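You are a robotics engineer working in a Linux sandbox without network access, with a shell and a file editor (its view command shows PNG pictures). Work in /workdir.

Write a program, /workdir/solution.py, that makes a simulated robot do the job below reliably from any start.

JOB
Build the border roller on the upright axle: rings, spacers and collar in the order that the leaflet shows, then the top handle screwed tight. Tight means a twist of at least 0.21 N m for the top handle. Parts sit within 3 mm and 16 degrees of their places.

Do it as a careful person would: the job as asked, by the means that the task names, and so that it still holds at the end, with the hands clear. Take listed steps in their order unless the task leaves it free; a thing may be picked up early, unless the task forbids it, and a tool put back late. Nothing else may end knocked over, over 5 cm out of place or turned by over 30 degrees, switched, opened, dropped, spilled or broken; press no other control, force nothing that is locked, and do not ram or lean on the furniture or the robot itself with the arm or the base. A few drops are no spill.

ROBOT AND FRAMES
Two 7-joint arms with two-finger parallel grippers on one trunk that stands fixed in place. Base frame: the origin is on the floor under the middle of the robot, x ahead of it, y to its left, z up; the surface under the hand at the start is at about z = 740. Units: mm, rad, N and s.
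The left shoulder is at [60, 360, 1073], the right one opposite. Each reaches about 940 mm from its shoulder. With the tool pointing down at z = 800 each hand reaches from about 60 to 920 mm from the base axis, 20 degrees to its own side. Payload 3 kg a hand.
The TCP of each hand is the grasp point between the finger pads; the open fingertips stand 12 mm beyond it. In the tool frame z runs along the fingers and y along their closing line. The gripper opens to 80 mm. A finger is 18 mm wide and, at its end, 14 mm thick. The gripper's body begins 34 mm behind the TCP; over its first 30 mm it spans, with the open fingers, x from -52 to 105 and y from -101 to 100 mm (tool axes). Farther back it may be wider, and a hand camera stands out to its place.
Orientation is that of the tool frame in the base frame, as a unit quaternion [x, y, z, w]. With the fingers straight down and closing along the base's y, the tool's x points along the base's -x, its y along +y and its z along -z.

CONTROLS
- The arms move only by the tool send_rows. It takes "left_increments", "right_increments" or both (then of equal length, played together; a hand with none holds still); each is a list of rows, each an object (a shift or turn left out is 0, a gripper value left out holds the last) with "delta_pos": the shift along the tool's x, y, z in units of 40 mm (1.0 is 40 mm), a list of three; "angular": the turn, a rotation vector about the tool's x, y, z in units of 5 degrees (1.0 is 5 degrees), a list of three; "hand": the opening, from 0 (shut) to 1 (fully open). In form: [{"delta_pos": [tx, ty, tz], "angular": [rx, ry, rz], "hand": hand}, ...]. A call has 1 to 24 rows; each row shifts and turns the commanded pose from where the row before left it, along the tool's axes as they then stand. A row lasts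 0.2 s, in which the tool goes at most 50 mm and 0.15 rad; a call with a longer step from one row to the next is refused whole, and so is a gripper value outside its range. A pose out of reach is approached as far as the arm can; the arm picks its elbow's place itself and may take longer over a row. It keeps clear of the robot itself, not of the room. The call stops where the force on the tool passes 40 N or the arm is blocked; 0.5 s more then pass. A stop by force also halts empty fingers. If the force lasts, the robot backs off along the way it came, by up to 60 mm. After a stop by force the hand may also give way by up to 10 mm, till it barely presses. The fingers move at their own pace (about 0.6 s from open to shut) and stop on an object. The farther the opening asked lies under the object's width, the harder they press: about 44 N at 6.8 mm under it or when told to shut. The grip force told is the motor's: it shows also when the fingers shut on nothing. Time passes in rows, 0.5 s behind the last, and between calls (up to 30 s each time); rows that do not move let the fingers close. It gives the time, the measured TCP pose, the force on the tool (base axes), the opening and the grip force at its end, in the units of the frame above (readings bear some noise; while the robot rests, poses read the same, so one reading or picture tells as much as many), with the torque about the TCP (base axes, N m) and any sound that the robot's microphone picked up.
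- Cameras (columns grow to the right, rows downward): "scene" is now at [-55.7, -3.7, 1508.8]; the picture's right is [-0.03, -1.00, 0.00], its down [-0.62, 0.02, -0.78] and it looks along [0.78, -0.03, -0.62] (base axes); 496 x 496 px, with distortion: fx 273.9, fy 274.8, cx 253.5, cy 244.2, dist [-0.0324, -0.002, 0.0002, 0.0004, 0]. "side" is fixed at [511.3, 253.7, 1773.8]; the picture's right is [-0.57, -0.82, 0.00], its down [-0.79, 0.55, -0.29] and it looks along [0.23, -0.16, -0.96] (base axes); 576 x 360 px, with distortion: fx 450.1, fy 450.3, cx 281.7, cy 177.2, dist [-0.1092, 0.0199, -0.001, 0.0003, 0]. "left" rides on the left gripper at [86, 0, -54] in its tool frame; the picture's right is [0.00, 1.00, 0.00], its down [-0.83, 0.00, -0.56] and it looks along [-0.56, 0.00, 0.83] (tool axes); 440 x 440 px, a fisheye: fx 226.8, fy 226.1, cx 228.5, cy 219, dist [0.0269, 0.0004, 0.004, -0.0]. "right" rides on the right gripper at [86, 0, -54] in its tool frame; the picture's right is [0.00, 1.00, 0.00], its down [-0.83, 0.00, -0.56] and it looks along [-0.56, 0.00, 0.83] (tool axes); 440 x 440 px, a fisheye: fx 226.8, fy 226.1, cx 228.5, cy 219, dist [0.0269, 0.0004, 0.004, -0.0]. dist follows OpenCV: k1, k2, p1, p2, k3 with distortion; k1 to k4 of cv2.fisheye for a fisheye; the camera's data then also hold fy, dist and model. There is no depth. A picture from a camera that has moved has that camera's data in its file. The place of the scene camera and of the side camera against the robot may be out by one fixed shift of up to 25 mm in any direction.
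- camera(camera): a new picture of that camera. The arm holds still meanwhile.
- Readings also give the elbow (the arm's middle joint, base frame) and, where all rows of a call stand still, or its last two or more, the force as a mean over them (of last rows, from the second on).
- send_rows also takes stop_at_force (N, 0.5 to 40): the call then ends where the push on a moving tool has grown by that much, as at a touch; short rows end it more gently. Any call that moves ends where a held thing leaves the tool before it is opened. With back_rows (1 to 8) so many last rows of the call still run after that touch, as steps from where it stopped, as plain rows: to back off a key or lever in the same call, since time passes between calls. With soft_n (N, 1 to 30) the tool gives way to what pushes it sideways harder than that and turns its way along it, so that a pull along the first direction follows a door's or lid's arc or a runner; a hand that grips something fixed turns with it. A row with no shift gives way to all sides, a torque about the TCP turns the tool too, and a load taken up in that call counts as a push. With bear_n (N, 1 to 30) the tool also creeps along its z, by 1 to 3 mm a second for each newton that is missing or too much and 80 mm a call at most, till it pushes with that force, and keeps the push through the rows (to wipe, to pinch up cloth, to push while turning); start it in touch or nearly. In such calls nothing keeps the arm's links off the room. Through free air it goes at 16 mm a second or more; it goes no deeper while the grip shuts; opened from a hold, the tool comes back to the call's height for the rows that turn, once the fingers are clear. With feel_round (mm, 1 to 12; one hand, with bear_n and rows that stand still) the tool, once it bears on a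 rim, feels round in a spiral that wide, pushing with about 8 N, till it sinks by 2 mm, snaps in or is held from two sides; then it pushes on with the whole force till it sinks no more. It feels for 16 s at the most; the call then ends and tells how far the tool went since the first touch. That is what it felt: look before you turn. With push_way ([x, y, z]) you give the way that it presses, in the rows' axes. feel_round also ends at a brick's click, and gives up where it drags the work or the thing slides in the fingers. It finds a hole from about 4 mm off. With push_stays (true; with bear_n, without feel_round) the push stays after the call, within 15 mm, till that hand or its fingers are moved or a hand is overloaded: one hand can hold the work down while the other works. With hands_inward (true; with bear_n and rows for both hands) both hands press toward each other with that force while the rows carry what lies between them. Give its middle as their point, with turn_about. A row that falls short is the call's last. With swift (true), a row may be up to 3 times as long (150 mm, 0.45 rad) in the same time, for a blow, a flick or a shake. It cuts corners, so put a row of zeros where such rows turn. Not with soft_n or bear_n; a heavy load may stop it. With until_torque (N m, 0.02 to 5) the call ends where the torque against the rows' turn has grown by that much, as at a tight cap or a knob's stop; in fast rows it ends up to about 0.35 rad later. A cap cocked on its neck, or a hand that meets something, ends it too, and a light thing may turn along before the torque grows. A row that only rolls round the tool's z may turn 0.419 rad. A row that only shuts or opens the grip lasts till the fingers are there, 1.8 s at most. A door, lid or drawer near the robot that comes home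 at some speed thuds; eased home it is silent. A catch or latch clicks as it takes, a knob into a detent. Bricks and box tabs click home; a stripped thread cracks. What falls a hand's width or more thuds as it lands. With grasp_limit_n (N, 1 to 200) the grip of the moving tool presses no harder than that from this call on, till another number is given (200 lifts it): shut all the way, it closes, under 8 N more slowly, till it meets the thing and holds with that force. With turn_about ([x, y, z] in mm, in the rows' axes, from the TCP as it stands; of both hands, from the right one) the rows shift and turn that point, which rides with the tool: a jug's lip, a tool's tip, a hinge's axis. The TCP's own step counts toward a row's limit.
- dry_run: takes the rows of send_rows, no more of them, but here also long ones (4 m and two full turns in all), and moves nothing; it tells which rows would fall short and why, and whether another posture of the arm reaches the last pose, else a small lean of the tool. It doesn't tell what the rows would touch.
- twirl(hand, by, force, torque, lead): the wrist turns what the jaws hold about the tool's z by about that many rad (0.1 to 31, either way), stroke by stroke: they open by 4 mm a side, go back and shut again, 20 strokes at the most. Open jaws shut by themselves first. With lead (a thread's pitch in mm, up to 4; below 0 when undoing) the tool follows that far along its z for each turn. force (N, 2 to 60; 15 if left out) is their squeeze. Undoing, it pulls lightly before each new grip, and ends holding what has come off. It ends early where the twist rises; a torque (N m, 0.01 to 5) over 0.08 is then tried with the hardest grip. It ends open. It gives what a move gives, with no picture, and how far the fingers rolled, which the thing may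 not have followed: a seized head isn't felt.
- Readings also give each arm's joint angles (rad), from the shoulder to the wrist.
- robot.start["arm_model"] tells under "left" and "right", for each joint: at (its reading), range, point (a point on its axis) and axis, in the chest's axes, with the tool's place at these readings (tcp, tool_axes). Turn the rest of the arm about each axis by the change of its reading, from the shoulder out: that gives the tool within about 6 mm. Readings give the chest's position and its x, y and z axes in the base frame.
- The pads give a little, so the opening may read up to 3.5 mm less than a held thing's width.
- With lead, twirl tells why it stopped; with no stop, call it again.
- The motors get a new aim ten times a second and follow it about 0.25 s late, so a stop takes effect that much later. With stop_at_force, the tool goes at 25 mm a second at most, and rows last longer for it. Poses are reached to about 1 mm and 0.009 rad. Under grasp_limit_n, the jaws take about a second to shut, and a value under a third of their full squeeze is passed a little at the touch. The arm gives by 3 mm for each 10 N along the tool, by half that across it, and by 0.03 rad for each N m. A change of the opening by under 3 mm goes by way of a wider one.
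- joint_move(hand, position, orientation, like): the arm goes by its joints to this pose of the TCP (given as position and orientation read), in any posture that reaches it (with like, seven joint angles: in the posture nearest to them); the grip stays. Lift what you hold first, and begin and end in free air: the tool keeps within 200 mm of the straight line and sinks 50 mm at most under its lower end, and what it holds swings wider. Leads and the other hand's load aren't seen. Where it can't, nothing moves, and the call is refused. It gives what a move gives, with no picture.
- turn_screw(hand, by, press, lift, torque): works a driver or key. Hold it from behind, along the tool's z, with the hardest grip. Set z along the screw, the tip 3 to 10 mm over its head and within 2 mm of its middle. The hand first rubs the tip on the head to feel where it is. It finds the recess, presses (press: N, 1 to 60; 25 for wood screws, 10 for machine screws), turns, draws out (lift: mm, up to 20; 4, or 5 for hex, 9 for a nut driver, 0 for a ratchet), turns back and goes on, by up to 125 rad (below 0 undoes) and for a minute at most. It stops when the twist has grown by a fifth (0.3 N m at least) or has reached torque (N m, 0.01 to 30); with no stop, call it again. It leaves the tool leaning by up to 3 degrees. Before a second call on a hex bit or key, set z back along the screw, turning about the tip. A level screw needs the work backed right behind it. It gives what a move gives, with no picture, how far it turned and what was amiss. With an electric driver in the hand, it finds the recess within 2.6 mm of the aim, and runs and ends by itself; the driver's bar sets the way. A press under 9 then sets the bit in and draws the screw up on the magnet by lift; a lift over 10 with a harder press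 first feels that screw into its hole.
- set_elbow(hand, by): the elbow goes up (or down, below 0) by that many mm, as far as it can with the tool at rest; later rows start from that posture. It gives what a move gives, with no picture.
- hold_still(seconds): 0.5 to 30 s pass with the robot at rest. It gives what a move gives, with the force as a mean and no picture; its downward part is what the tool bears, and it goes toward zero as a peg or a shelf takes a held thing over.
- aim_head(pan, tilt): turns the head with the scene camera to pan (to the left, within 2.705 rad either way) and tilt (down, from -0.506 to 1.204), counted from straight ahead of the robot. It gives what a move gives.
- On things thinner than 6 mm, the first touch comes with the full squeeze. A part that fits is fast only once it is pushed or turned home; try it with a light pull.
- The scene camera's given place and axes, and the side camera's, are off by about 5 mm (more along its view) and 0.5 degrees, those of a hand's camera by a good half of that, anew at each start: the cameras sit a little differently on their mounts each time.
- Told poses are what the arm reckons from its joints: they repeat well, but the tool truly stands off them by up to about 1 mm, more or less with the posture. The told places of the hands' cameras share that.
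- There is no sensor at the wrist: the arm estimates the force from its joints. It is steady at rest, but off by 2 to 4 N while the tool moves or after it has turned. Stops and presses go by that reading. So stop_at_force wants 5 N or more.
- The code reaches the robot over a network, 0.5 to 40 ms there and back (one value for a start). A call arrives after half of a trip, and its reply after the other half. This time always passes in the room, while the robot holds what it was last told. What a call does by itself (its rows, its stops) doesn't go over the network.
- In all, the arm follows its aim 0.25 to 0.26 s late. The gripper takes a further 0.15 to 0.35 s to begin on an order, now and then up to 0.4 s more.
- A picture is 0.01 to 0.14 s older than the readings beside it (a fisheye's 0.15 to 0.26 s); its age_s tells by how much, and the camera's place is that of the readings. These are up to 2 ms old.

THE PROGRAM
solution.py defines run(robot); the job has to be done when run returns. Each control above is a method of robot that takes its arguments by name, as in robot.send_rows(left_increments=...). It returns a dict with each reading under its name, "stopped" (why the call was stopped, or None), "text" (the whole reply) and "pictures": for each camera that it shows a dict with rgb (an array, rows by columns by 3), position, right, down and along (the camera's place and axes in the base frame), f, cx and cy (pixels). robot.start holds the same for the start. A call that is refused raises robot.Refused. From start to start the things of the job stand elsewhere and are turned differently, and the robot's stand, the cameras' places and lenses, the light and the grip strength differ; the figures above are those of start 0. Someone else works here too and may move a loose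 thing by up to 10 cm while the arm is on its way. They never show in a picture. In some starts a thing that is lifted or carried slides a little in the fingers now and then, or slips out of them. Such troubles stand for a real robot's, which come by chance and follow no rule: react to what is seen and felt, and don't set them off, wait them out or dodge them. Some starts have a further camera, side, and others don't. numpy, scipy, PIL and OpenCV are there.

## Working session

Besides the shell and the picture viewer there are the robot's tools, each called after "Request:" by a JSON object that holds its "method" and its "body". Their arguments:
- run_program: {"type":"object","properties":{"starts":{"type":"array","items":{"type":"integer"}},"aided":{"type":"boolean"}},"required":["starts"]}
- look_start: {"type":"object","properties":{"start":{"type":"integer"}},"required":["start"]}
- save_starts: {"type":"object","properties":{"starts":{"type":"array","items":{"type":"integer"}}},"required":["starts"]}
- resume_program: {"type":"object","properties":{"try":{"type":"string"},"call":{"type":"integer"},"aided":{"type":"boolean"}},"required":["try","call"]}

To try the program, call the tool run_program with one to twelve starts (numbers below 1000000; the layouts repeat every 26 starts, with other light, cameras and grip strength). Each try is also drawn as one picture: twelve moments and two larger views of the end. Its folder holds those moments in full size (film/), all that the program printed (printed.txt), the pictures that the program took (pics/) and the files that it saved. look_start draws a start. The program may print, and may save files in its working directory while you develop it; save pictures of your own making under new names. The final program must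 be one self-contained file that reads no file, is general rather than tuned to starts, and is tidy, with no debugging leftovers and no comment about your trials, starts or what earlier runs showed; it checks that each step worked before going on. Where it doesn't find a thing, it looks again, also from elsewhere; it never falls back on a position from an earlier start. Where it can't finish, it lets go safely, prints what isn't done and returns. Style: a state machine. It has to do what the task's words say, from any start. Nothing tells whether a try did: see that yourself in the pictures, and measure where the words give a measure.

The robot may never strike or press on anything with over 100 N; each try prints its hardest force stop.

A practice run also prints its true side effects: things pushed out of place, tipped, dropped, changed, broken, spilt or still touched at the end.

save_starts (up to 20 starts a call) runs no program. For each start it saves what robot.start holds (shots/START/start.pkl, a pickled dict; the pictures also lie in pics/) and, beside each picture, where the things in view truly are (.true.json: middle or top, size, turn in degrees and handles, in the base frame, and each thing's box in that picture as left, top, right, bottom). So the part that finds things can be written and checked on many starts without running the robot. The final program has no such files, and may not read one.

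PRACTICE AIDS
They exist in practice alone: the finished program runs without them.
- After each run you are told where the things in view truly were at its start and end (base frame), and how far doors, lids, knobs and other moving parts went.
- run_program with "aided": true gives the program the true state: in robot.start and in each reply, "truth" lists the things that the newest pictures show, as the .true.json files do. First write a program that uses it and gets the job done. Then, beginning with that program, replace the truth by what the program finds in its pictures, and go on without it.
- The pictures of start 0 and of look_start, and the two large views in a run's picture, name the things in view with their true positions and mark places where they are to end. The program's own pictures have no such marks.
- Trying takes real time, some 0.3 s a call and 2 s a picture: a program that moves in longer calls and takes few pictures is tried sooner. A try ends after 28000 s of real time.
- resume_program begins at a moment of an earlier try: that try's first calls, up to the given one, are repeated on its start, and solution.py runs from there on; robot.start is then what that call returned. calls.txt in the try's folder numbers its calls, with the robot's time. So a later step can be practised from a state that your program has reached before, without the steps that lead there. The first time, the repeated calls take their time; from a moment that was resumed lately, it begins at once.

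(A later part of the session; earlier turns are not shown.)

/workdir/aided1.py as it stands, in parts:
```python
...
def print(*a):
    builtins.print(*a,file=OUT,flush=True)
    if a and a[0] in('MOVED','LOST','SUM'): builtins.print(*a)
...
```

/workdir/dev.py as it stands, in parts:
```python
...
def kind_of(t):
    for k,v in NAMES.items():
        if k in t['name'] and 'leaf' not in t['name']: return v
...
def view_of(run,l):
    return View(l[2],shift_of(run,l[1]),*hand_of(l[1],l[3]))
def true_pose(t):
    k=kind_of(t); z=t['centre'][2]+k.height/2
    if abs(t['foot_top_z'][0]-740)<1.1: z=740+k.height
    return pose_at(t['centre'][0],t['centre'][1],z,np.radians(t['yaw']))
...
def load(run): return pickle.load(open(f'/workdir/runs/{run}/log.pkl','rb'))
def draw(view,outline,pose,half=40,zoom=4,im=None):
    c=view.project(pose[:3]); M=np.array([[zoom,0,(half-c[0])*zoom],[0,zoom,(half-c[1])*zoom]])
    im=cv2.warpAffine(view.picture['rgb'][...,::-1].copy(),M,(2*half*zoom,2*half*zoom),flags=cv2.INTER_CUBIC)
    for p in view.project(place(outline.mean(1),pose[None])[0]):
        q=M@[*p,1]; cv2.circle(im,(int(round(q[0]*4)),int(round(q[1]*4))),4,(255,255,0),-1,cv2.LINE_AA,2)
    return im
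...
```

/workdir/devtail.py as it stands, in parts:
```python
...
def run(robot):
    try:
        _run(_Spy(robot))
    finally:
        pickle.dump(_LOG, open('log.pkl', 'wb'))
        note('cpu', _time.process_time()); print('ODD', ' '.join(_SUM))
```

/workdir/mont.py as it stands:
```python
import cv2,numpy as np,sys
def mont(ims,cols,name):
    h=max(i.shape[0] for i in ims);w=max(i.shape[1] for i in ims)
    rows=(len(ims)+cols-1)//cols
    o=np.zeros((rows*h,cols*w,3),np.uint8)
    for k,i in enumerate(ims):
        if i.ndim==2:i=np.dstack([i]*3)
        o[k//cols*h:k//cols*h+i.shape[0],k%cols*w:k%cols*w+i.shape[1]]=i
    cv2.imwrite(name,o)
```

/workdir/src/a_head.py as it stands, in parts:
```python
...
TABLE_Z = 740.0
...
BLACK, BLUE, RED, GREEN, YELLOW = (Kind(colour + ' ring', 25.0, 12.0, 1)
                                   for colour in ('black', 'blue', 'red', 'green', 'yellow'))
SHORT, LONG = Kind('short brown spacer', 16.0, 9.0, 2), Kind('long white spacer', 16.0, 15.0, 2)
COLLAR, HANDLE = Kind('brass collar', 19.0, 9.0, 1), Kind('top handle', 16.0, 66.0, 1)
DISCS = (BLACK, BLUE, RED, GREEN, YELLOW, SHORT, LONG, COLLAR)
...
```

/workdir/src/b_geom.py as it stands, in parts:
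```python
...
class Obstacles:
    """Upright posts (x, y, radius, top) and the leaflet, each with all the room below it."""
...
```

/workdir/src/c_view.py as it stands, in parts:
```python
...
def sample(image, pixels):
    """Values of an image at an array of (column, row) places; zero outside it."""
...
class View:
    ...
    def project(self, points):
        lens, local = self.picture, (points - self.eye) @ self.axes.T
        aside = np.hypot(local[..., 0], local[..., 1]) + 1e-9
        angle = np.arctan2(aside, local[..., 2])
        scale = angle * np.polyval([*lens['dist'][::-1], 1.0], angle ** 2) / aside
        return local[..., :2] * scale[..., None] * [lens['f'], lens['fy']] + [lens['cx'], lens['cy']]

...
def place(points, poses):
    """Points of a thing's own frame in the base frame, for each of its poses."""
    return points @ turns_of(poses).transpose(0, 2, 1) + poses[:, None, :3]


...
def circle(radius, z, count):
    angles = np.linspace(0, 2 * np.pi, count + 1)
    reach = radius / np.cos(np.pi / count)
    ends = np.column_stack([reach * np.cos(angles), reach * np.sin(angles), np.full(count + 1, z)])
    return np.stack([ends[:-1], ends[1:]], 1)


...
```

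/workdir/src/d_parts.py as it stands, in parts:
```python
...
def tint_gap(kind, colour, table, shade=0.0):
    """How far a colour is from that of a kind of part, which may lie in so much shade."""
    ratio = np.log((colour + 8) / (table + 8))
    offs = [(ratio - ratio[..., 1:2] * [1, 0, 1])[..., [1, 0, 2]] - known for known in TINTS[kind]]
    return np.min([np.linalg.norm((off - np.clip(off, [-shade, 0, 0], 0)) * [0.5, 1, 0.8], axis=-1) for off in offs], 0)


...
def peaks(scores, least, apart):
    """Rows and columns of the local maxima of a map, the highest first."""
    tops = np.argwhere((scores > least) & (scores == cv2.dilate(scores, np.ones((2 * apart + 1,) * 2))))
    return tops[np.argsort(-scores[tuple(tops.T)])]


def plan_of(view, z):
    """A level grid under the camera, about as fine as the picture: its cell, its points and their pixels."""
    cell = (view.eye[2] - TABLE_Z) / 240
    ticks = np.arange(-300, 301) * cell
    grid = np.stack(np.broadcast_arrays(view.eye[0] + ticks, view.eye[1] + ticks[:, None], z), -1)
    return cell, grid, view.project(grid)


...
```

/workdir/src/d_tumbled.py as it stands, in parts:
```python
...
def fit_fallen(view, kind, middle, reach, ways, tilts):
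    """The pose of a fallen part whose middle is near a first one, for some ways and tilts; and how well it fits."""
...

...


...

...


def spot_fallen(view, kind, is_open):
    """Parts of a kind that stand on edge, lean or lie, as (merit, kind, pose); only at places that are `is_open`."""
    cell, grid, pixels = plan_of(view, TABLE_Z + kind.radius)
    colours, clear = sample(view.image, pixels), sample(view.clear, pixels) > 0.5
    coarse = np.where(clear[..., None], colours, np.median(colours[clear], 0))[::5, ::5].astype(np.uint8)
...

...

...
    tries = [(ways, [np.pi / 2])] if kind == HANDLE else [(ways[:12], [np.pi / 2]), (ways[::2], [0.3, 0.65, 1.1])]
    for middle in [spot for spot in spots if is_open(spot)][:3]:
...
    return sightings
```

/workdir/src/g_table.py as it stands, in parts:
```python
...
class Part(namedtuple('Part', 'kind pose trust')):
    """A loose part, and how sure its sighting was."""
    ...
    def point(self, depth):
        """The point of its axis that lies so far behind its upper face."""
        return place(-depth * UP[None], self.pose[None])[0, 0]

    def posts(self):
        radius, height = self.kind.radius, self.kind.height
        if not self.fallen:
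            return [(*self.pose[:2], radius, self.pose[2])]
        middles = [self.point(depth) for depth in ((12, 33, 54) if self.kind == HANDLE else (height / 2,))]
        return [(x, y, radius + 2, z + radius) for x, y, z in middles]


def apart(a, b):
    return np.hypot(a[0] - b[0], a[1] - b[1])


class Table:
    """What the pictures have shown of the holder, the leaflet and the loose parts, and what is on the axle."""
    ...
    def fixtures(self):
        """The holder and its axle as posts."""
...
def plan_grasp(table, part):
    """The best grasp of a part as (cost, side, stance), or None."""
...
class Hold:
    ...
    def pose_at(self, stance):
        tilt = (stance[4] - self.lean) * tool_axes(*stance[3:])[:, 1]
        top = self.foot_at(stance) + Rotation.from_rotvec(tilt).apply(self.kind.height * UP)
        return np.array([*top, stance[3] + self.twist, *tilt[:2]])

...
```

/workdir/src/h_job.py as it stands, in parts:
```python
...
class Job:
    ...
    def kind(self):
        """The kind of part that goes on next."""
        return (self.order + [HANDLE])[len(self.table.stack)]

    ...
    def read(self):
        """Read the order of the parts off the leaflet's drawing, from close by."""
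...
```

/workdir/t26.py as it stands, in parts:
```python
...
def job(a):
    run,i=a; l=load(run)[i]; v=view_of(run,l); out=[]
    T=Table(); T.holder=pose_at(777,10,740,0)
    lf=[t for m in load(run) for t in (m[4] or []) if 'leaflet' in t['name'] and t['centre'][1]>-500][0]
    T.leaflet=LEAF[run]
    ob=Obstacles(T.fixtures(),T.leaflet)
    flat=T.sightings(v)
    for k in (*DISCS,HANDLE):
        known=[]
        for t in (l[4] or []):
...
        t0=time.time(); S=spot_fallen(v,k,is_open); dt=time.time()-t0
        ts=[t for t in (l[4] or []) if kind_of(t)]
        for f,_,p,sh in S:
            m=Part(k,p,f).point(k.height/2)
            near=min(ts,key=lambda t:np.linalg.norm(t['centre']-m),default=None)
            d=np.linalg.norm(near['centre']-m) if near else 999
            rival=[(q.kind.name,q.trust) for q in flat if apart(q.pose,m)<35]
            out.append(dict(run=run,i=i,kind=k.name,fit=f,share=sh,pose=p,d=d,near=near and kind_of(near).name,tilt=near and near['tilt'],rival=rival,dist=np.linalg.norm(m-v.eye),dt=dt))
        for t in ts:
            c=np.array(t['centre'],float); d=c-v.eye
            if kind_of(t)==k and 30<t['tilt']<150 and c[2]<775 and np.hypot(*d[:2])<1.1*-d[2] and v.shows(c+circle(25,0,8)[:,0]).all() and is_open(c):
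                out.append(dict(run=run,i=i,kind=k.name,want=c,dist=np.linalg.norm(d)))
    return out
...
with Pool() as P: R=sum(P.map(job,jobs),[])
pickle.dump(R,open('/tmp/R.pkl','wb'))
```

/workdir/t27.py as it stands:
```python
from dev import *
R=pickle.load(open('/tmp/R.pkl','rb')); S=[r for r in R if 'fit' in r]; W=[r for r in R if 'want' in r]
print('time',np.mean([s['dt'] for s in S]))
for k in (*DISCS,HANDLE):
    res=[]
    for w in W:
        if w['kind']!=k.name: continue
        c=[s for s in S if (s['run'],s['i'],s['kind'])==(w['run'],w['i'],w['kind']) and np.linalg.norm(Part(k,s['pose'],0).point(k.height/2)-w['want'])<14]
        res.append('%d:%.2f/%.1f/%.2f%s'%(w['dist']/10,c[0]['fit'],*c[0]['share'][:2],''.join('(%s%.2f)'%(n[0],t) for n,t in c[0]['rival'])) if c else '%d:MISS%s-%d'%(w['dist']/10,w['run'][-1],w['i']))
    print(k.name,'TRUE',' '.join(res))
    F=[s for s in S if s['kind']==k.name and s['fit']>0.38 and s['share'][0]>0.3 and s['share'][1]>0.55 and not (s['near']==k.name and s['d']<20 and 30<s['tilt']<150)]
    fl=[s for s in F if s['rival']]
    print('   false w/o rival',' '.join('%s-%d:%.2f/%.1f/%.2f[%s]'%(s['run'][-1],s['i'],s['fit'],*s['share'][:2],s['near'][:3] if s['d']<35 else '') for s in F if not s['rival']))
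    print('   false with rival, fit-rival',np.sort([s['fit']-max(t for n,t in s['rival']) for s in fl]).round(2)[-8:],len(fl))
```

```bash
cd /workdir && python - <<'E'
s=open('src/d_tumbled.py').read()
s=s[:s.index("def spot_fallen")]
s+='''def alike_and_bare(kind, colours, table):
    """Which colours are those of a kind of part, and which those of the bare table, lit or in shade."""
    gap, table_gap = tint_gap(kind, colours, table, 0.6), tint_gap(None, colours, table, 1.0)
    alike = gap < np.minimum(0.3, table_gap)
    return alike, ~alike & (table_gap < 0.16)


def stands_out(view, kind, pose):
    """How much of a part's silhouette has its colour, and how much of a band round it is bare table."""
    def silhouette(margin):
        rims = np.vstack([circle(kind.radius + margin, z, 16)[:, 0] for z in (margin, -kind.height - margin)])
        hull = cv2.convexHull(np.int32(view.project(place(rims, pose[None])[0]).round()))
        return cv2.fillConvexPoly(np.zeros_like(view.clear), hull, 1) * view.clear > 0

    inside, band = view.image[silhouette(-1)], view.image[silhouette(10) & ~silhouette(3)]
    if not len(inside) or not len(band):
        return 0.0, 0.0
    table = np.median(band, 0)
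    return alike_and_bare(kind, inside, table)[0].mean(), alike_and_bare(kind, band, table)[1].mean()


def spot_fallen(view, kind, is_open):
    """Parts of a kind that stand on edge, lean or lie, as (merit, kind, pose); only at places that are `is_open`."""
    cell, grid, pixels = plan_of(view, TABLE_Z + kind.radius)
    colours, clear = sample(view.image, pixels), sample(view.clear, pixels) > 0.5
    coarse = np.where(clear[..., None], colours, np.median(colours[clear], 0))[::5, ::5].astype(np.uint8)
    table = cv2.resize(cv2.medianBlur(coarse, 2 * int(12 / cell) + 1), clear.shape).astype(np.float32)
    alike, bare = alike_and_bare(kind, colours, table)

    def share(mask, size):
        return cv2.blur(np.float32(mask), (2 * int(size / cell) + 1,) * 2)

    size = max(kind.radius, kind.height / 2)
    around = (4 * share(bare | ~clear, 2 * size + 4) - share(bare | ~clear, size + 2)) / 3
    blobs = cv2.GaussianBlur(np.float32(alike & clear), (0, 0), size / 2 / cell) * np.clip(around, 0, 1) ** 2
    spots = [grid[tuple(spot)] for spot in peaks(blobs, 0.07, int(size / cell))[:30]]
    ways, sightings = np.arange(0, 2 * np.pi, np.pi / 12), []
    tries = [(ways, [np.pi / 2])] if kind == HANDLE else [(ways[:12], [np.pi / 2]), (ways[::2], [0.3, 0.65, 1.1])]
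    for middle in [spot for spot in spots if is_open(spot)][:3]:
        pose, fit = max((fit_fallen(view, kind, middle, size / 2, *lies) for lies in tries), key=lambda fit: fit[1])
        sightings.append((fit, kind, pose, (*stands_out(view, kind, pose), sample(blobs, (middle - grid[0, 0])[None, :2] / cell)[0])))
    return sightings
'''
open('src/d_tumbled.py','w').write(s)
s=open('t26.py').read()
s=s.replace("    def is_open(p): return 540<p[0]<1050 and abs(p[1])<520 and ob.gap(np.linspace(p,v.eye,60))>5\n","")
s=s.replace("        t0=time.time(); S=","""        known=[]
        for t in (l[4] or []):
            if kind_of(t) not in (None,k) and t['tilt']<10 and t['centre'][2]<780: known+=Part(kind_of(t),true_pose(t),1).posts()
        ob2=Obstacles(known,None)
        def is_open(p): return 540<p[0]<1050 and abs(p[1])<520 and ob.gap(np.linspace(p,v.eye,60))>5 and ob2.gap(np.linspace(p+(p-v.eye)*(p[2]-745)/(v.eye[2]-p[2]),v.eye,90))>0
        t0=time.time(); S=""")
open('t26.py','w').write(s)
s=open('t27.py').read()
s=s.replace("'%d:%.2f/%.1f%s'%(w['dist']/10,c[0]['fit'],c[0]['share'],","'%d:%.2f/%.1f/%.2f%s'%(w['dist']/10,c[0]['fit'],*c[0]['share'][:2],")
s=s.replace("'%s-%d:%.2f/%.1f[%s]'%(s['run'][-1],s['i'],s['fit'],s['share'],","'%s-%d:%.2f/%.1f/%.2f[%s]'%(s['run'][-1],s['i'],s['fit'],*s['share'][:2],")
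s=s.replace("s['fit']>0.38 and not","s['fit']>0.38 and s['share'][0]>0.3 and s['share'][1]>0.55 and not")
open('t27.py','w').write(s)
E
time OMP_NUM_THREADS=1 OPENBLAS_NUM_THREADS=1 python t26.py; python t27.py
```

```text
time 0.8535404799680196
black ring TRUE 16:0.43/0.2/0.92 16:0.54/0.2/1.00 23:0.63/0.7/1.00 15:0.40/0.3/0.97 23:0.59/0.0/0.99 25:MISS3-29 27:0.56/0.0/0.99 29:MISS3-31 30:MISS3-32 36:0.61/0.4/1.00 51:0.67/0.6/1.00(b0.51) 52:0.62/0.6/1.00 15:0.64/0.7/1.00 19:0.65/0.6/1.00
   false w/o rival 7-14:0.40/0.4/0.76[] 7-16:0.54/0.5/0.80[] 7-35:0.52/0.4/0.84[bla] 7-36:0.60/0.5/0.65[] 7-37:0.39/0.4/0.70[] 3-12:0.66/0.7/1.00[bla] 3-28:0.42/0.6/0.66[] 3-28:0.59/0.8/0.64[] 3-29:0.38/0.6/0.67[] 3-30:0.41/0.6/0.67[] 3-31:0.42/0.6/0.69[] 3-32:0.40/0.5/0.69[] 3-45:0.59/0.8/1.00[] 5-40:0.38/0.4/0.67[]
   false with rival, fit-rival [0.03 0.03 0.04 0.04 0.05 0.06 0.07 0.13] 12
blue ring TRUE 16:0.55/0.6/0.88 43:0.67/0.6/1.00 37:0.56/0.4/1.00 35:0.60/0.5/1.00(b0.37) 50:0.68/0.6/1.00 52:0.62/0.6/0.97 40:0.58/0.5/1.00 40:0.58/0.6/1.00 17:0.56/0.6/1.00 16:0.68/0.6/1.00 21:0.70/0.8/0.85 18:0.56/0.7/1.00 36:0.55/0.3/1.00 37:0.62/0.4/0.83 36:0.63/0.6/1.00 15:0.63/0.8/1.00 15:0.73/0.8/0.99
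   false w/o rival 
   false with rival, fit-rival [-0.13 -0.04  0.01] 3
red ring TRUE 16:0.63/0.6/0.99 50:0.59/0.6/0.90 52:0.61/0.7/1.00 37:0.49/0.5/1.00 39:0.55/0.5/1.00 35:0.57/0.5/0.99 39:0.57/0.7/1.00 16:0.62/0.8/0.62 16:0.64/0.7/0.99 25:0.60/0.8/1.00 38:0.53/0.3/0.83 34:0.49/0.5/1.00 42:0.57/0.7/0.97 16:0.54/0.8/0.72 16:0.63/0.8/1.00 15:0.64/0.8/0.92
   false w/o rival 7-17:0.51/0.8/0.91[red]
   false with rival, fit-rival [-0.27 -0.03  0.    0.03] 4
green ring TRUE 16:0.41/0.5/0.69 8:0.46/0.9/0.67 19:0.59/0.8/1.00 38:0.47/0.2/1.00 34:0.46/0.5/1.00 44:0.61/0.6/1.00 45:0.46/0.3/0.96 45:0.51/0.6/0.85 47:MISS7-35 17:0.61/0.8/1.00 16:0.58/0.8/1.00 16:0.51/0.5/0.98 21:0.62/0.7/0.99 27:0.64/0.6/0.99 29:0.60/0.5/0.99 31:0.60/0.5/0.99 32:0.59/0.5/1.00 33:0.54/0.5/0.99 43:0.60/0.4/1.00 45:0.55/0.7/1.00 46:0.58/0.8/1.00(g0.49) 15:0.62/0.8/1.00
   false w/o rival 
   false with rival, fit-rival [-0.2   0.05  0.07  0.07  0.08  0.08  0.09  0.09] 9
yellow ring TRUE 16:0.63/0.6/0.87 37:0.48/0.8/1.00 40:0.53/0.8/1.00 36:0.52/0.6/1.00 15:0.67/0.8/1.00 16:0.64/0.6/0.84 31:0.58/0.7/1.00 32:0.57/0.7/1.00 34:0.56/0.7/1.00 35:0.55/0.7/1.00 36:0.53/0.7/0.99 48:0.54/0.6/1.00 52:0.47/0.8/0.85 40:0.52/0.5/1.00 40:0.51/0.7/1.00 15:0.53/0.7/0.99
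   false w/o rival 7-33:0.49/0.4/0.66[top] 7-34:0.55/0.3/0.82[top] 7-36:0.40/0.3/0.87[top] 3-12:0.42/0.4/1.00[yel] 3-21:0.64/0.6/0.80[bra] 3-23:0.52/0.6/0.64[bra] 5-48:0.40/0.7/0.62[yel] 5-49:0.43/0.7/0.88[yel]
   false with rival, fit-rival [0.03 0.04 0.04 0.05 0.06 0.07 0.07 0.07] 20
short brown spacer TRUE 17:0.41/0.9/0.93 39:0.46/0.7/0.81 37:0.50/0.7/0.89 46:0.59/0.9/0.80(s0.42) 43:0.58/0.9/0.78(s0.40) 37:0.55/0.9/0.98 37:0.49/0.8/0.94 17:0.58/0.7/0.88
   false w/o rival 7-23:0.47/0.9/1.00[sho] 7-24:0.63/0.6/0.85[top] 7-25:0.57/0.4/0.68[top] 7-42:0.39/0.3/0.82[] 3-46:0.39/0.4/0.93[top] 3-47:0.41/0.4/0.85[top] 5-38:0.47/0.6/1.00[sho] 5-38:0.48/0.3/0.73[]
   false with rival, fit-rival [0.2  0.2  0.2  0.23 0.23 0.23 0.24 0.29] 45
long white spacer TRUE 35:0.62/0.9/1.00 37:0.64/0.9/1.00 34:0.60/0.9/1.00 40:0.66/0.9/1.00 40:0.53/0.7/0.99 45:0.47/0.6/0.97 44:0.49/0.9/1.00 45:0.48/0.8/0.98
   false w/o rival 7-11:0.41/0.9/0.61[] 7-11:0.59/0.3/0.93[bla] 7-16:0.54/0.4/0.71[] 7-22:0.60/1.0/0.90[] 7-22:0.55/0.3/1.00[] 7-26:0.54/0.7/0.58[] 7-27:0.59/0.6/0.62[] 7-28:0.56/0.5/0.66[blu] 7-31:0.54/0.5/1.00[lon] 7-32:0.56/0.6/0.98[lon] 7-32:0.46/0.5/0.79[blu] 7-36:0.41/0.3/0.68[] 7-37:0.41/0.9/0.88[lon] 7-42:0.65/1.0/0.85[] 3-13:0.54/0.9/0.74[] 3-14:0.63/0.9/0.58[] 3-16:0.43/0.6/1.00[lon] 3-19:0.50/1.0/0.94[] 3-23:0.65/0.4/0.86[blu] 3-29:0.54/0.4/0.84[] 3-34:0.59/0.6/0.67[] 3-44:0.56/0.4/0.94[] 3-48:0.60/1.0/0.61[] 5-37:0.52/0.7/0.56[] 5-44:0.41/0.4/0.97[lon] 5-45:0.58/0.4/0.59[]
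   false with rival, fit-rival [0.07 0.07 0.07 0.08 0.08 0.08 0.09 0.11] 51
brass collar TRUE 
   false w/o rival 7-13:0.59/0.4/0.69[] 7-23:0.63/0.8/0.98[] 7-24:0.47/0.6/0.84[top] 7-24:0.58/0.7/0.71[yel] 7-25:0.54/0.6/0.83[top] 7-26:0.46/0.6/0.83[top] 7-27:0.45/0.6/0.92[top] 7-28:0.47/0.6/0.83[top] 7-30:0.53/0.9/0.61[] 7-31:0.43/0.5/0.83[top] 7-32:0.46/0.4/1.00[lon] 7-34:0.48/0.4/0.62[top] 7-36:0.50/0.5/0.83[top] 7-37:0.42/0.5/0.80[top] 7-37:0.66/0.5/0.91[] 7-38:0.43/0.4/0.65[gre] 7-41:0.49/0.4/0.86[blu] 7-42:0.38/0.6/0.66[] 7-42:0.38/0.4/1.00[bra] 3-21:0.50/1.0/1.00[bra] 3-23:0.40/0.9/1.00[bra] 3-28:0.52/0.9/0.62[] 3-28:0.41/0.6/0.66[yel] 3-29:0.38/0.5/0.64[] 3-29:0.45/0.6/0.67[yel] 3-30:0.61/1.0/0.60[] 3-31:0.60/1.0/0.58[] 3-32:0.58/1.0/0.60[] 3-34:0.40/0.3/1.00[yel] 3-35:0.59/0.4/0.82[top] 3-36:0.43/0.3/0.76[yel] 3-37:0.52/0.6/0.59[top] 3-37:0.61/0.8/0.59[] 3-39:0.44/0.6/0.85[top] 3-40:0.54/0.3/0.76[top] 3-40:0.46/0.9/0.62[blu] 3-41:0.64/0.3/0.84[top] 3-42:0.41/0.5/0.65[] 3-43:0.43/0.7/0.76[yel] 3-45:0.38/0.8/0.83[top] 3-48:0.46/0.6/0.57[top] 5-36:0.39/0.3/1.00[bra] 5-38:0.42/0.4/0.56[] 5-38:0.47/0.3/1.00[lon] 5-39:0.43/0.3/1.00[lon] 5-44:0.55/1.0/0.57[] 5-45:0.42/0.4/1.00[lon] 5-47:0.44/0.3/0.99[lon] 5-51:0.67/0.7/1.00[bra]
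   false with rival, fit-rival [0.09 0.09 0.09 0.1  0.12 0.18 0.24 0.25] 51
top handle TRUE 15:0.57/0.6/0.93 54:MISS7-25 43:MISS7-26 43:0.48/0.6/1.00 41:0.53/0.5/1.00 37:0.46/0.5/1.00 35:0.56/0.5/1.00 37:0.45/0.4/1.00 47:0.49/0.6/1.00 47:0.52/0.5/0.99 16:0.57/0.6/0.99 14:MISS3-27 39:0.49/0.4/1.00 37:0.46/0.3/1.00 38:0.49/0.5/1.00 36:0.55/0.5/1.00 38:0.54/0.5/1.00 43:MISS3-40 18:0.62/0.5/0.99 18:0.50/0.5/0.97
   false w/o rival 7-17:0.51/0.7/0.97[top] 7-19:0.54/0.7/1.00[top] 7-26:0.50/0.5/0.99[top] 3-25:0.44/0.8/0.61[top] 5-37:0.63/0.7/1.00[top]
   false with rival, fit-rival [-0.16 -0.11 -0.03 -0.03  0.04  0.04  0.14] 7
real	3m57.899s
user	7m30.010s
sys	0m8.757s
```

```bash
cd /workdir && cat > t28.py <<'E'
from dev import *
R=pickle.load(open('/tmp/R.pkl','rb')); S=[r for r in R if 'fit' in r]; W=[r for r in R if 'want' in r]
K={k.name:k for k in (*DISCS,HANDLE)}; ims=[]
def show(run,i,k,p,txt):
    v=view_of(run,load(run)[i]); o=np.vstack([circle(k.radius,0,16),circle(k.radius,-k.height,16)])
    im=draw(v,o,p,50,2); cv2.putText(im,'%s-%d %s'%(run[-1],i,txt),(3,14),0,0.45,(0,0,255),1); ims.append(im)
for s in sorted(S,key=lambda s:s['run']):
    if s['fit']>0.4 and s['share'][0]>0.3 and s['share'][1]>0.72 and s['d']>35 and not s['rival']: show(s['run'],s['i'],K[s['kind']],s['pose'],s['kind'][:5]+' %.2f'%s['fit'])
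for w in W:
    k=K[w['kind']]
    c=[s for s in S if (s['run'],s['i'],s['kind'])==(w['run'],w['i'],w['kind']) and np.linalg.norm(Part(k,s['pose'],0).point(k.height/2)-w['want'])<14 and s['share'][0]>0.25]
    if not c:
        c=[s for s in S if (s['run'],s['i'],s['kind'])==(w['run'],w['i'],w['kind']) and apart(s['pose'],w['want'])<60]
        show(w['run'],w['i'],k,c[0]['pose'] if c else pose_at(*w['want']),'MISS %s'%(np.round(c[0]['fit'],2) if c else ''))
mont(ims,8,'v/a.png')
E
python t28.py
```

```text
(no output)
```

View /workdir/v/a.png

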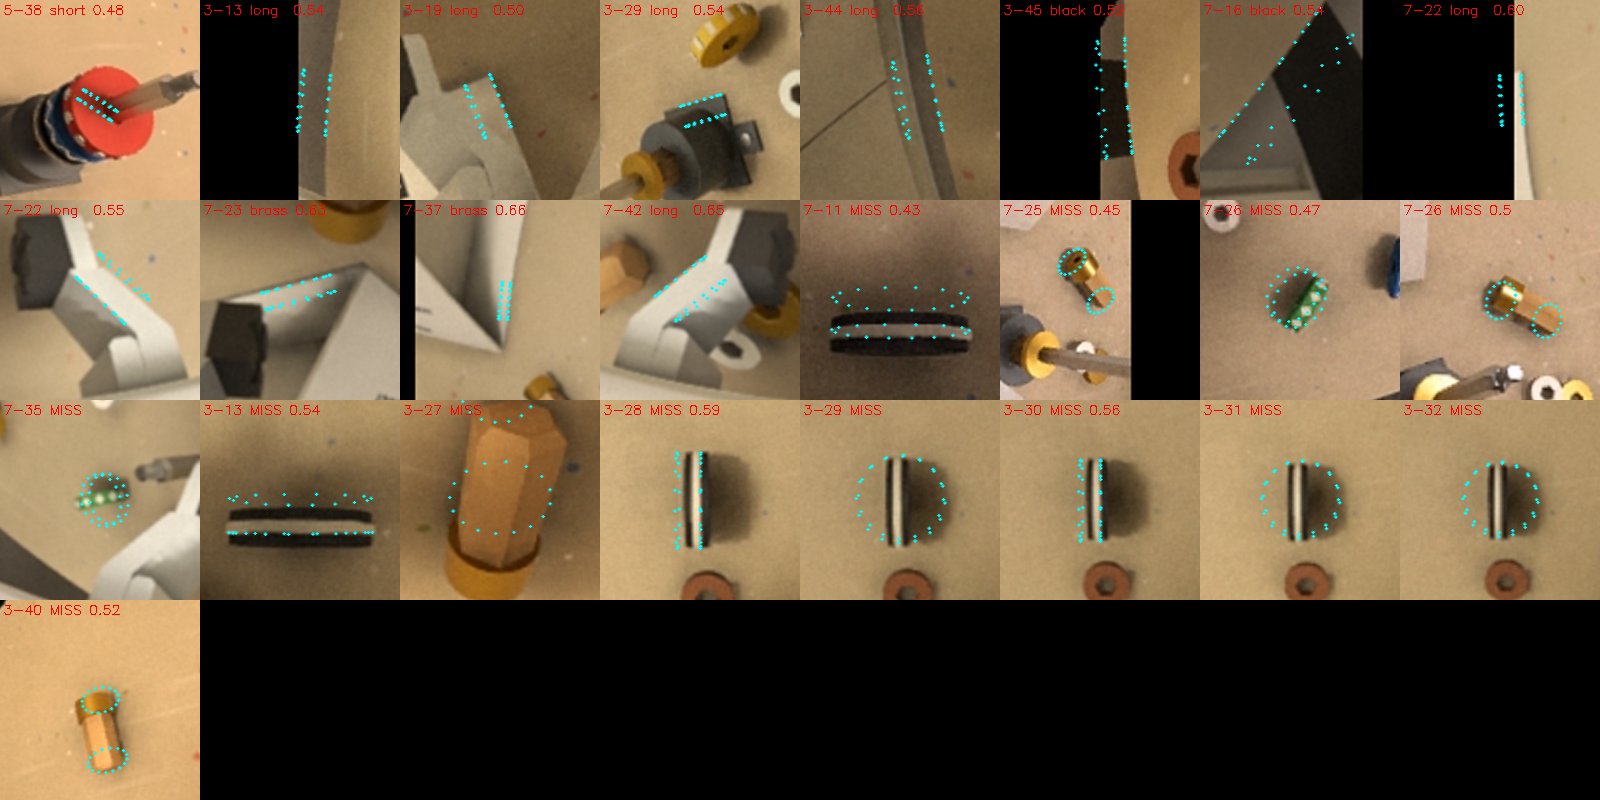

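```bash
cd /workdir && cat mock.py
```

```text
"""Kinematic stand-in with truth-based perception: catches logic errors and shows the paths. usage: mock.py START [trouble..]"""
import sys,json,pickle,glob,os,time
import numpy as np
from scipy.spatial.transform import Rotation as Ro
os.makedirs('/tmp/mock',exist_ok=True); os.chdir('/tmp/mock')
G={}
for f in sorted(glob.glob('/workdir/src/*.py')): exec(compile(open(f).read(),f,'exec'),G)
globals().update({k:v for k,v in G.items() if not k.startswith('__') and k!='run'})
NAMES={'line':BLACK,'wave':BLUE,'dot p':RED,'diamond':GREEN,'bar p':YELLOW,'short sp':SHORT,'long sp':LONG,'collar':COLLAR,'top handle':HANDLE}
ORDER=[BLACK,SHORT,BLUE,LONG,RED,LONG,GREEN,SHORT,YELLOW,COLLAR]
class Bot:
    class Refused(Exception): pass
    def __init__(s,n,trouble):
        s.start=pickle.load(open(f'/workdir/shots/{n}/start.pkl','rb')); s.r={k:v for k,v in s.start.items() if k!='pictures'}
        T={}
        for f in glob.glob(f'/workdir/shots/{n}/pics/*.true.json'):
            j=json.load(open(f)); j=j if isinstance(j,list) else j.get('things',j)
            for t in j: T[t['name'],tuple(t['centre'])]=t
        s.parts=[]; s.leaf=pose_at(1000,100,740)
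        for t in T.values():
            k=[v for a,v in NAMES.items() if a in t['name']]
            if 'leaf' in t['name']: y=np.radians(t['yaw']+90); s.leaf=pose_at(*(np.array([*t['centre'][:2],740])-96*heading_vector(y)),y)
            elif k: s.parts.append([k[0],pose_at(*t['centre'][:2],740+k[0].height,np.radians(t['yaw']))])
        s.cmd={k:[np.array(s.r[k+'_position']),Ro.from_quat(s.r[k+'_orientation']).as_matrix()] for k in SHOULDER}
        s.held=None; s.top=816; s.turned=0; s.trouble=trouble; s.calls=0; s.worst=99; s.bad=0; s.lifted=0
    def send_rows(s,**k):
        side='left' if 'left_increments' in k else 'right'; rows=k[side+'_increments']; assert 1<=len(rows)<=24; p,R=s.cmd[side]; s.r=dict(s.r,stopped=None); s.calls+=1
        for row in rows:
            d=np.array(row.get('delta_pos',[0,0,0]))*40; a=np.radians(np.array(row.get('angular',[0,0,0]))*5)
            assert np.linalg.norm(d)<=50 and np.linalg.norm(a)<=0.15,(d,a)
            p0,R0=p,R; p=p+R@d; R=R@Ro.from_rotvec(a).as_matrix(); s.r['time_s']=round(s.r['time_s']+max(.2,np.linalg.norm(d)/25*('stop_at_force' in k)),1)
            dh=wrap(np.arctan2(R[0,1],-R[1,1])-np.arctan2(R0[0,1],-R0[1,1]))
            if s.held:
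                q=s.held[1]; q[:3]=p+R@s.off; q[3]+=dh; foot=q[2]-s.held[0].height
                stop=(938 if s.held[0]==HANDLE else s.top) if apart(q,(777,10))<3 else 947 if apart(q,(777,10))<20 else 740
                if foot<stop-.01 and 'stop_at_force' in k: p=p+(stop-foot)*UP; q[2]+=stop-foot; s.r['stopped']='force'; break
                if s.held[0]==HANDLE and foot<940 and stop==938:
                    s.turned-=dh
                    if s.turned>24.3*SIXTH: s.r[side+'_gripper_width']=26
                if 'slip' in s.trouble and foot>900: s.trouble.remove('slip'); q[:3]=[700,-150,740+s.held[0].height]; s.held=None; s.r[side+'_gripper_width']=0; s.r['stopped']='left'; break
            if 'hand' in row:
                w=row['hand']*80; assert 0<=w<=80
                if w<1:
                    c=[x for x in s.parts if np.linalg.norm(x[1][:3]-p)<26 and (x[1][2]<830 or x[0]==HANDLE)]
                    if c: s.held=c[0]; s.off=R.T@(c[0][1][:3]-p); w=23.7 if c[0][0]==HANDLE else 2*c[0][0].radius-1
                elif s.held:
                    q=s.held[1]
                    if apart(q,(777,10))<4 and s.held[0]!=HANDLE: s.drop=max(getattr(s,'drop',0),q[2]-s.held[0].height-s.top); s.top+=s.held[0].height; q[2]=s.top
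                    s.held=None
                s.r[side+'_gripper_width']=w
            if 'move' in s.trouble and not s.held:
                c=[x for x in s.parts if np.linalg.norm(x[1][:3]-p)<35]
                if c: s.trouble.remove('move'); c[0][1][:2]+=[-30,40]
            J=G['_JOB'][0]; A=J.arms[side]; st=stance_at(p,A.stance[3]+wrap(np.arctan2(R[0,1],-R[1,1])-A.stance[3]),np.arctan2(R[2,0],-R[2,2]))
            if G['_JOB'][1] in('carry','hover','read','search','finish','inspect','aim'):
                ob=Obstacles(J.table.fixtures()+[(*x[1][:2],x[0].radius,x[1][2]) for x in s.parts if x is not s.held and apart(x[1],(777,10))>5],s.leaf)
                m=min(ob.room(side,st,s.r[side+'_gripper_width']))
                if m<s.worst and p[2]>775: s.worst=m; s.where=(G['_JOB'][1],st[:3].round())
                if len(rows)<12 and posture(side,st)[0]==np.inf: s.bad+=1
        s.cmd[side]=[p,R]; s.r[side+'_position']=p.round(1).tolist(); s.r[side+'_orientation']=Ro.from_matrix(R).as_quat().tolist(); s.r['time_s']+=.5
        return s.r
    def hold_still(s,seconds): s.r=dict(s.r,time_s=s.r['time_s']+seconds); s.calls+=1; return s.r
    def camera(s,camera):
        p,R=s.cmd[camera]; P=dict(s.start['pictures'][camera]); P.update(position=p+R@[86,0,-54],right=R@[0,1,0],down=R@[-.829,0,-.559],along=R@[-.559,0,.829]); s.calls+=1
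        return dict(pictures={camera:P})
def patch(B):
    def vis(v,x): return v.shows(x[1][:3]) and apart(x[1],v.eye)<1.2*(v.eye[2]-x[1][2]) and x[1][2]<830 and x is not B.held
    def near(v,k,pose,*a):
        x=min(B.parts,key=lambda x:np.linalg.norm(x[1][:3]-pose[:3])); return (x[1].copy(),.7) if apart(x[1],pose)<8 else (pose,.1)
    G.update(camera_shift=lambda *a:(np.zeros(3),.9),find_leaflet=lambda V:(B.leaf,.7),find_holder=lambda V:(pose_at(777,10,740),.6),read_order=lambda *a:list(ORDER),
      spot_discs=lambda v:[(.7,x[0],x[1].copy()) for x in B.parts if x[0]!=HANDLE and vis(v,x)],spot_handle=lambda v:[(.5,x[0],x[1].copy()) for x in B.parts if x[0]==HANDLE and vis(v,x)],
      fit_standing=near,fit_held=near,bore_yaw=lambda v,p:p[3],fit_tip=lambda v,t:(t,.8),fit_threaded=lambda v,k,t,low:(B.top,.7),spot_wheels=lambda *a:[])
B=Bot(int(sys.argv[1]),sys.argv[2:]); patch(B)
exec(compile(open('/workdir/devtail.py').read(),'devtail','exec'),G)
G['_LOG']=type('L',(list,),{'append':lambda s,x:None})(); G['pickle']=type('P',(),{'dump':staticmethod(lambda *a:None)})
G['run'](B); print(sys.argv[1],len(B.parts),'parts; time',round(B.r['time_s']),'calls',B.calls,'worst',round(B.worst),B.where,'infeasible rows',B.bad,'drop',round(B.drop))
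```

```bash
cd /workdir && for r in runs/01[456]_start*; do grep -B2 -A7 "== recover" $r/out.txt | grep -v "^--" | cut -c1-250 | grep -E "stopped|parts|left" | sed "s|^|$(basename $r) |"; done | cut -c1-330
```

```text
015_start3 #147 t220.7 l n20 [717.3 155.1 809.4] h3 l30 F [-1.7, -0.7, -1.4] Tz -0.09 w 0.0 stopped in row 8 (left hand): the held thing left the tool; the comman  
015_start3 #151 picture 35 left [('diamond p', [739.0, 151.0, 746.0], 1.0, 0)]
015_start3     parts [('top', 916, -208, 0.6), ('bra', 643, -333, 0.63), ('lon', 711, 230, 0.57), ('gre', 739, 151, 0.52), ('yel', 633, 288, 0.36), ('sho', 642, -253, 0.28)]
015_start3 #254 t388.7 r n20 [ 727.3 -111.3  821.6] h31 l19 F [0.4, 0.1, -2.1] Tz -0.04 w 0.0 stopped in row 9 (right hand): the held thing left the tool; the comma  
015_start3     parts [('top', 918, -209, 0.35), ('bra', 697, -201, 0.6)]
015_start5 #155 t245.3 l n13 [718.2 127.9 919.2] h28 l30 F [2.9, 0.1, 1.8] Tz 0.01 w 0.0 stopped in row 7 (left hand): the held thing left the tool; the comman  
015_start5 #159 picture 36 left [('long spac', [703.0, 142.0, 756.0], -61.0, 90)]
015_start5     parts [('bra', 673, -310, 0.62), ('sho', 746, -288, 0.51), ('top', 889, -351, 0.62), ('yel', 696, 219, 0.55), ('gre', 616, 114, 0.46)]
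015_start6 #191 t289.6 l n22 [763.5  82.3 926.5] h-34 l30 F [-0.7, -0.5, 1.1] Tz 0.26 w 0.0 stopped in row 20 (left hand): the held thing left the tool; the comma thud 
015_start6 #195 picture 46 left [('short spa', [797.0, 127.0, 744.0], -13.0, 0)]
015_start6     parts [('bra', 625, -298, 0.61), ('top', 798, -359, 0.5), ('sho', 797, 126, 0.53), ('yel', 692, 228, 0.44)]
016_start10 #125 t188.1 r n24 [ 815.2 -142.7  822.7] h2 l31 F [0.3, -0.8, 0.4] Tz -0.13 w 0.0 stopped in row 9 (right hand): the held thing left the tool; the comma  
016_start10     parts [('top', 682, -337, 0.29), ('yel', 670, 204, 0.42), ('lon', 771, 280, 0.65), ('gre', 634, 44, 0.56), ('red', 863, -221, 0.51), ('bra', 653, -264, 0.43), ('sho', 640, -194, 0.34)]
016_start8 #114 t179.7 r n20 [733.5 -11.6 939.9] h30 l30 F [0.3, 1.2, 1.0] Tz -0.03 w 0.0 stopped in row 20 (right hand): the held thing left the tool; the comm thud 
016_start8     parts [('bra', 704, -388, 0.5), ('lon', 893, 364, 0.6), ('sho', 698, -267, 0.63), ('top', 807, -318, 0.37), ('lon', 786, -80, 0.56), ('red', 796, -232, 0.49), ('yel', 736, 262, 0.46), ('gre', 736, 173, 0.39)]
```

```bash
cd /workdir && cat > t29.py <<'E'
from dev import *
T=Table(); T.holder=pose_at(777,10,740,0); T.stack=[BLACK,SHORT,BLUE,LONG]
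for k in (RED,SHORT):
    print(k.name)
    for x in range(900,660,-15):
        row=''
        for y in range(130,-120,-15):
            p=Part(k,pose_at(x,y,740+k.height),1)
            if Obstacles(T.fixtures(),None).gap(np.array([[x,y,742.]]))<k.radius-2: row+=' #'; continue
            T.parts=[p]; pl=plan_grasp(T,p); row+=' .' if pl is None else ' %x'%min(15,int(pl[0]))
        print(x,row)
E
time python t29.py
```

```text
red ring
900  1 2 5 . . . . . . . . . . . 6 2 1
885  0 1 2 7 . . . . . . . . . . 5 2 1
870  0 1 3 5 8 . . . . . . . . 6 4 2 1
855  0 1 3 4 7 . . . . . . . 9 4 3 1 0
840  0 1 2 4 . . # . . . # . . 4 2 1 1
825  1 2 3 6 . # # # # # # # . 9 3 2 1
810  1 2 3 6 # # # # # # # # # 6 3 2 1
795  1 2 3 # # # # # # # # # # # 3 2 1
780  0 2 3 # # # # # # # # # # # 3 1 0
765  0 0 1 # # # # # # # # # # # 1 0 0
750  0 0 0 # # # # # # # # # # # 0 0 0
735  0 0 0 1 3 # # # # # # # 3 1 0 0 0
720  0 0 0 0 1 # # # # # # # 1 0 0 0 0
705  0 0 0 0 0 0 1 2 2 2 1 0 0 0 0 0 0
690  0 0 0 0 0 0 0 0 1 0 0 0 0 0 0 0 0
675  0 0 0 0 0 0 0 0 0 0 0 0 0 0 0 0 0
short brown spacer
900  1 2 5 . . . . . . . . . . . 6 2 1
885  0 1 2 7 . . . . . . . . . . 5 2 1
870  0 1 3 5 8 . . . . . . . . 6 4 2 1
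855  0 1 3 3 5 a . . . . . . 6 4 3 1 0
840  0 1 2 3 6 . . . . . . . 6 3 2 1 1
825  1 2 2 5 . . # # # # # . . 6 2 2 1
810  1 2 3 6 . # # # # # # # . 6 3 2 1
795  0 2 3 5 # # # # # # # # # 5 3 2 0
780  0 1 3 # # # # # # # # # # # 3 1 0
765  0 0 1 # # # # # # # # # # # 1 0 0
750  0 0 0 3 # # # # # # # # # 2 0 0 0
735  0 0 0 1 3 # # # # # # # 3 1 0 0 0
720  0 0 0 0 1 2 4 . . . 4 2 1 0 0 0 0
705  0 0 0 0 0 0 1 2 2 2 1 0 0 0 0 0 0
690  0 0 0 0 0 0 0 0 0 0 0 0 0 0 0 0 0
675  0 0 0 0 0 0 0 0 0 0 0 0 0 0 0 0 0
real	1m11.365s
user	1m11.508s
sys	0m0.044s
```

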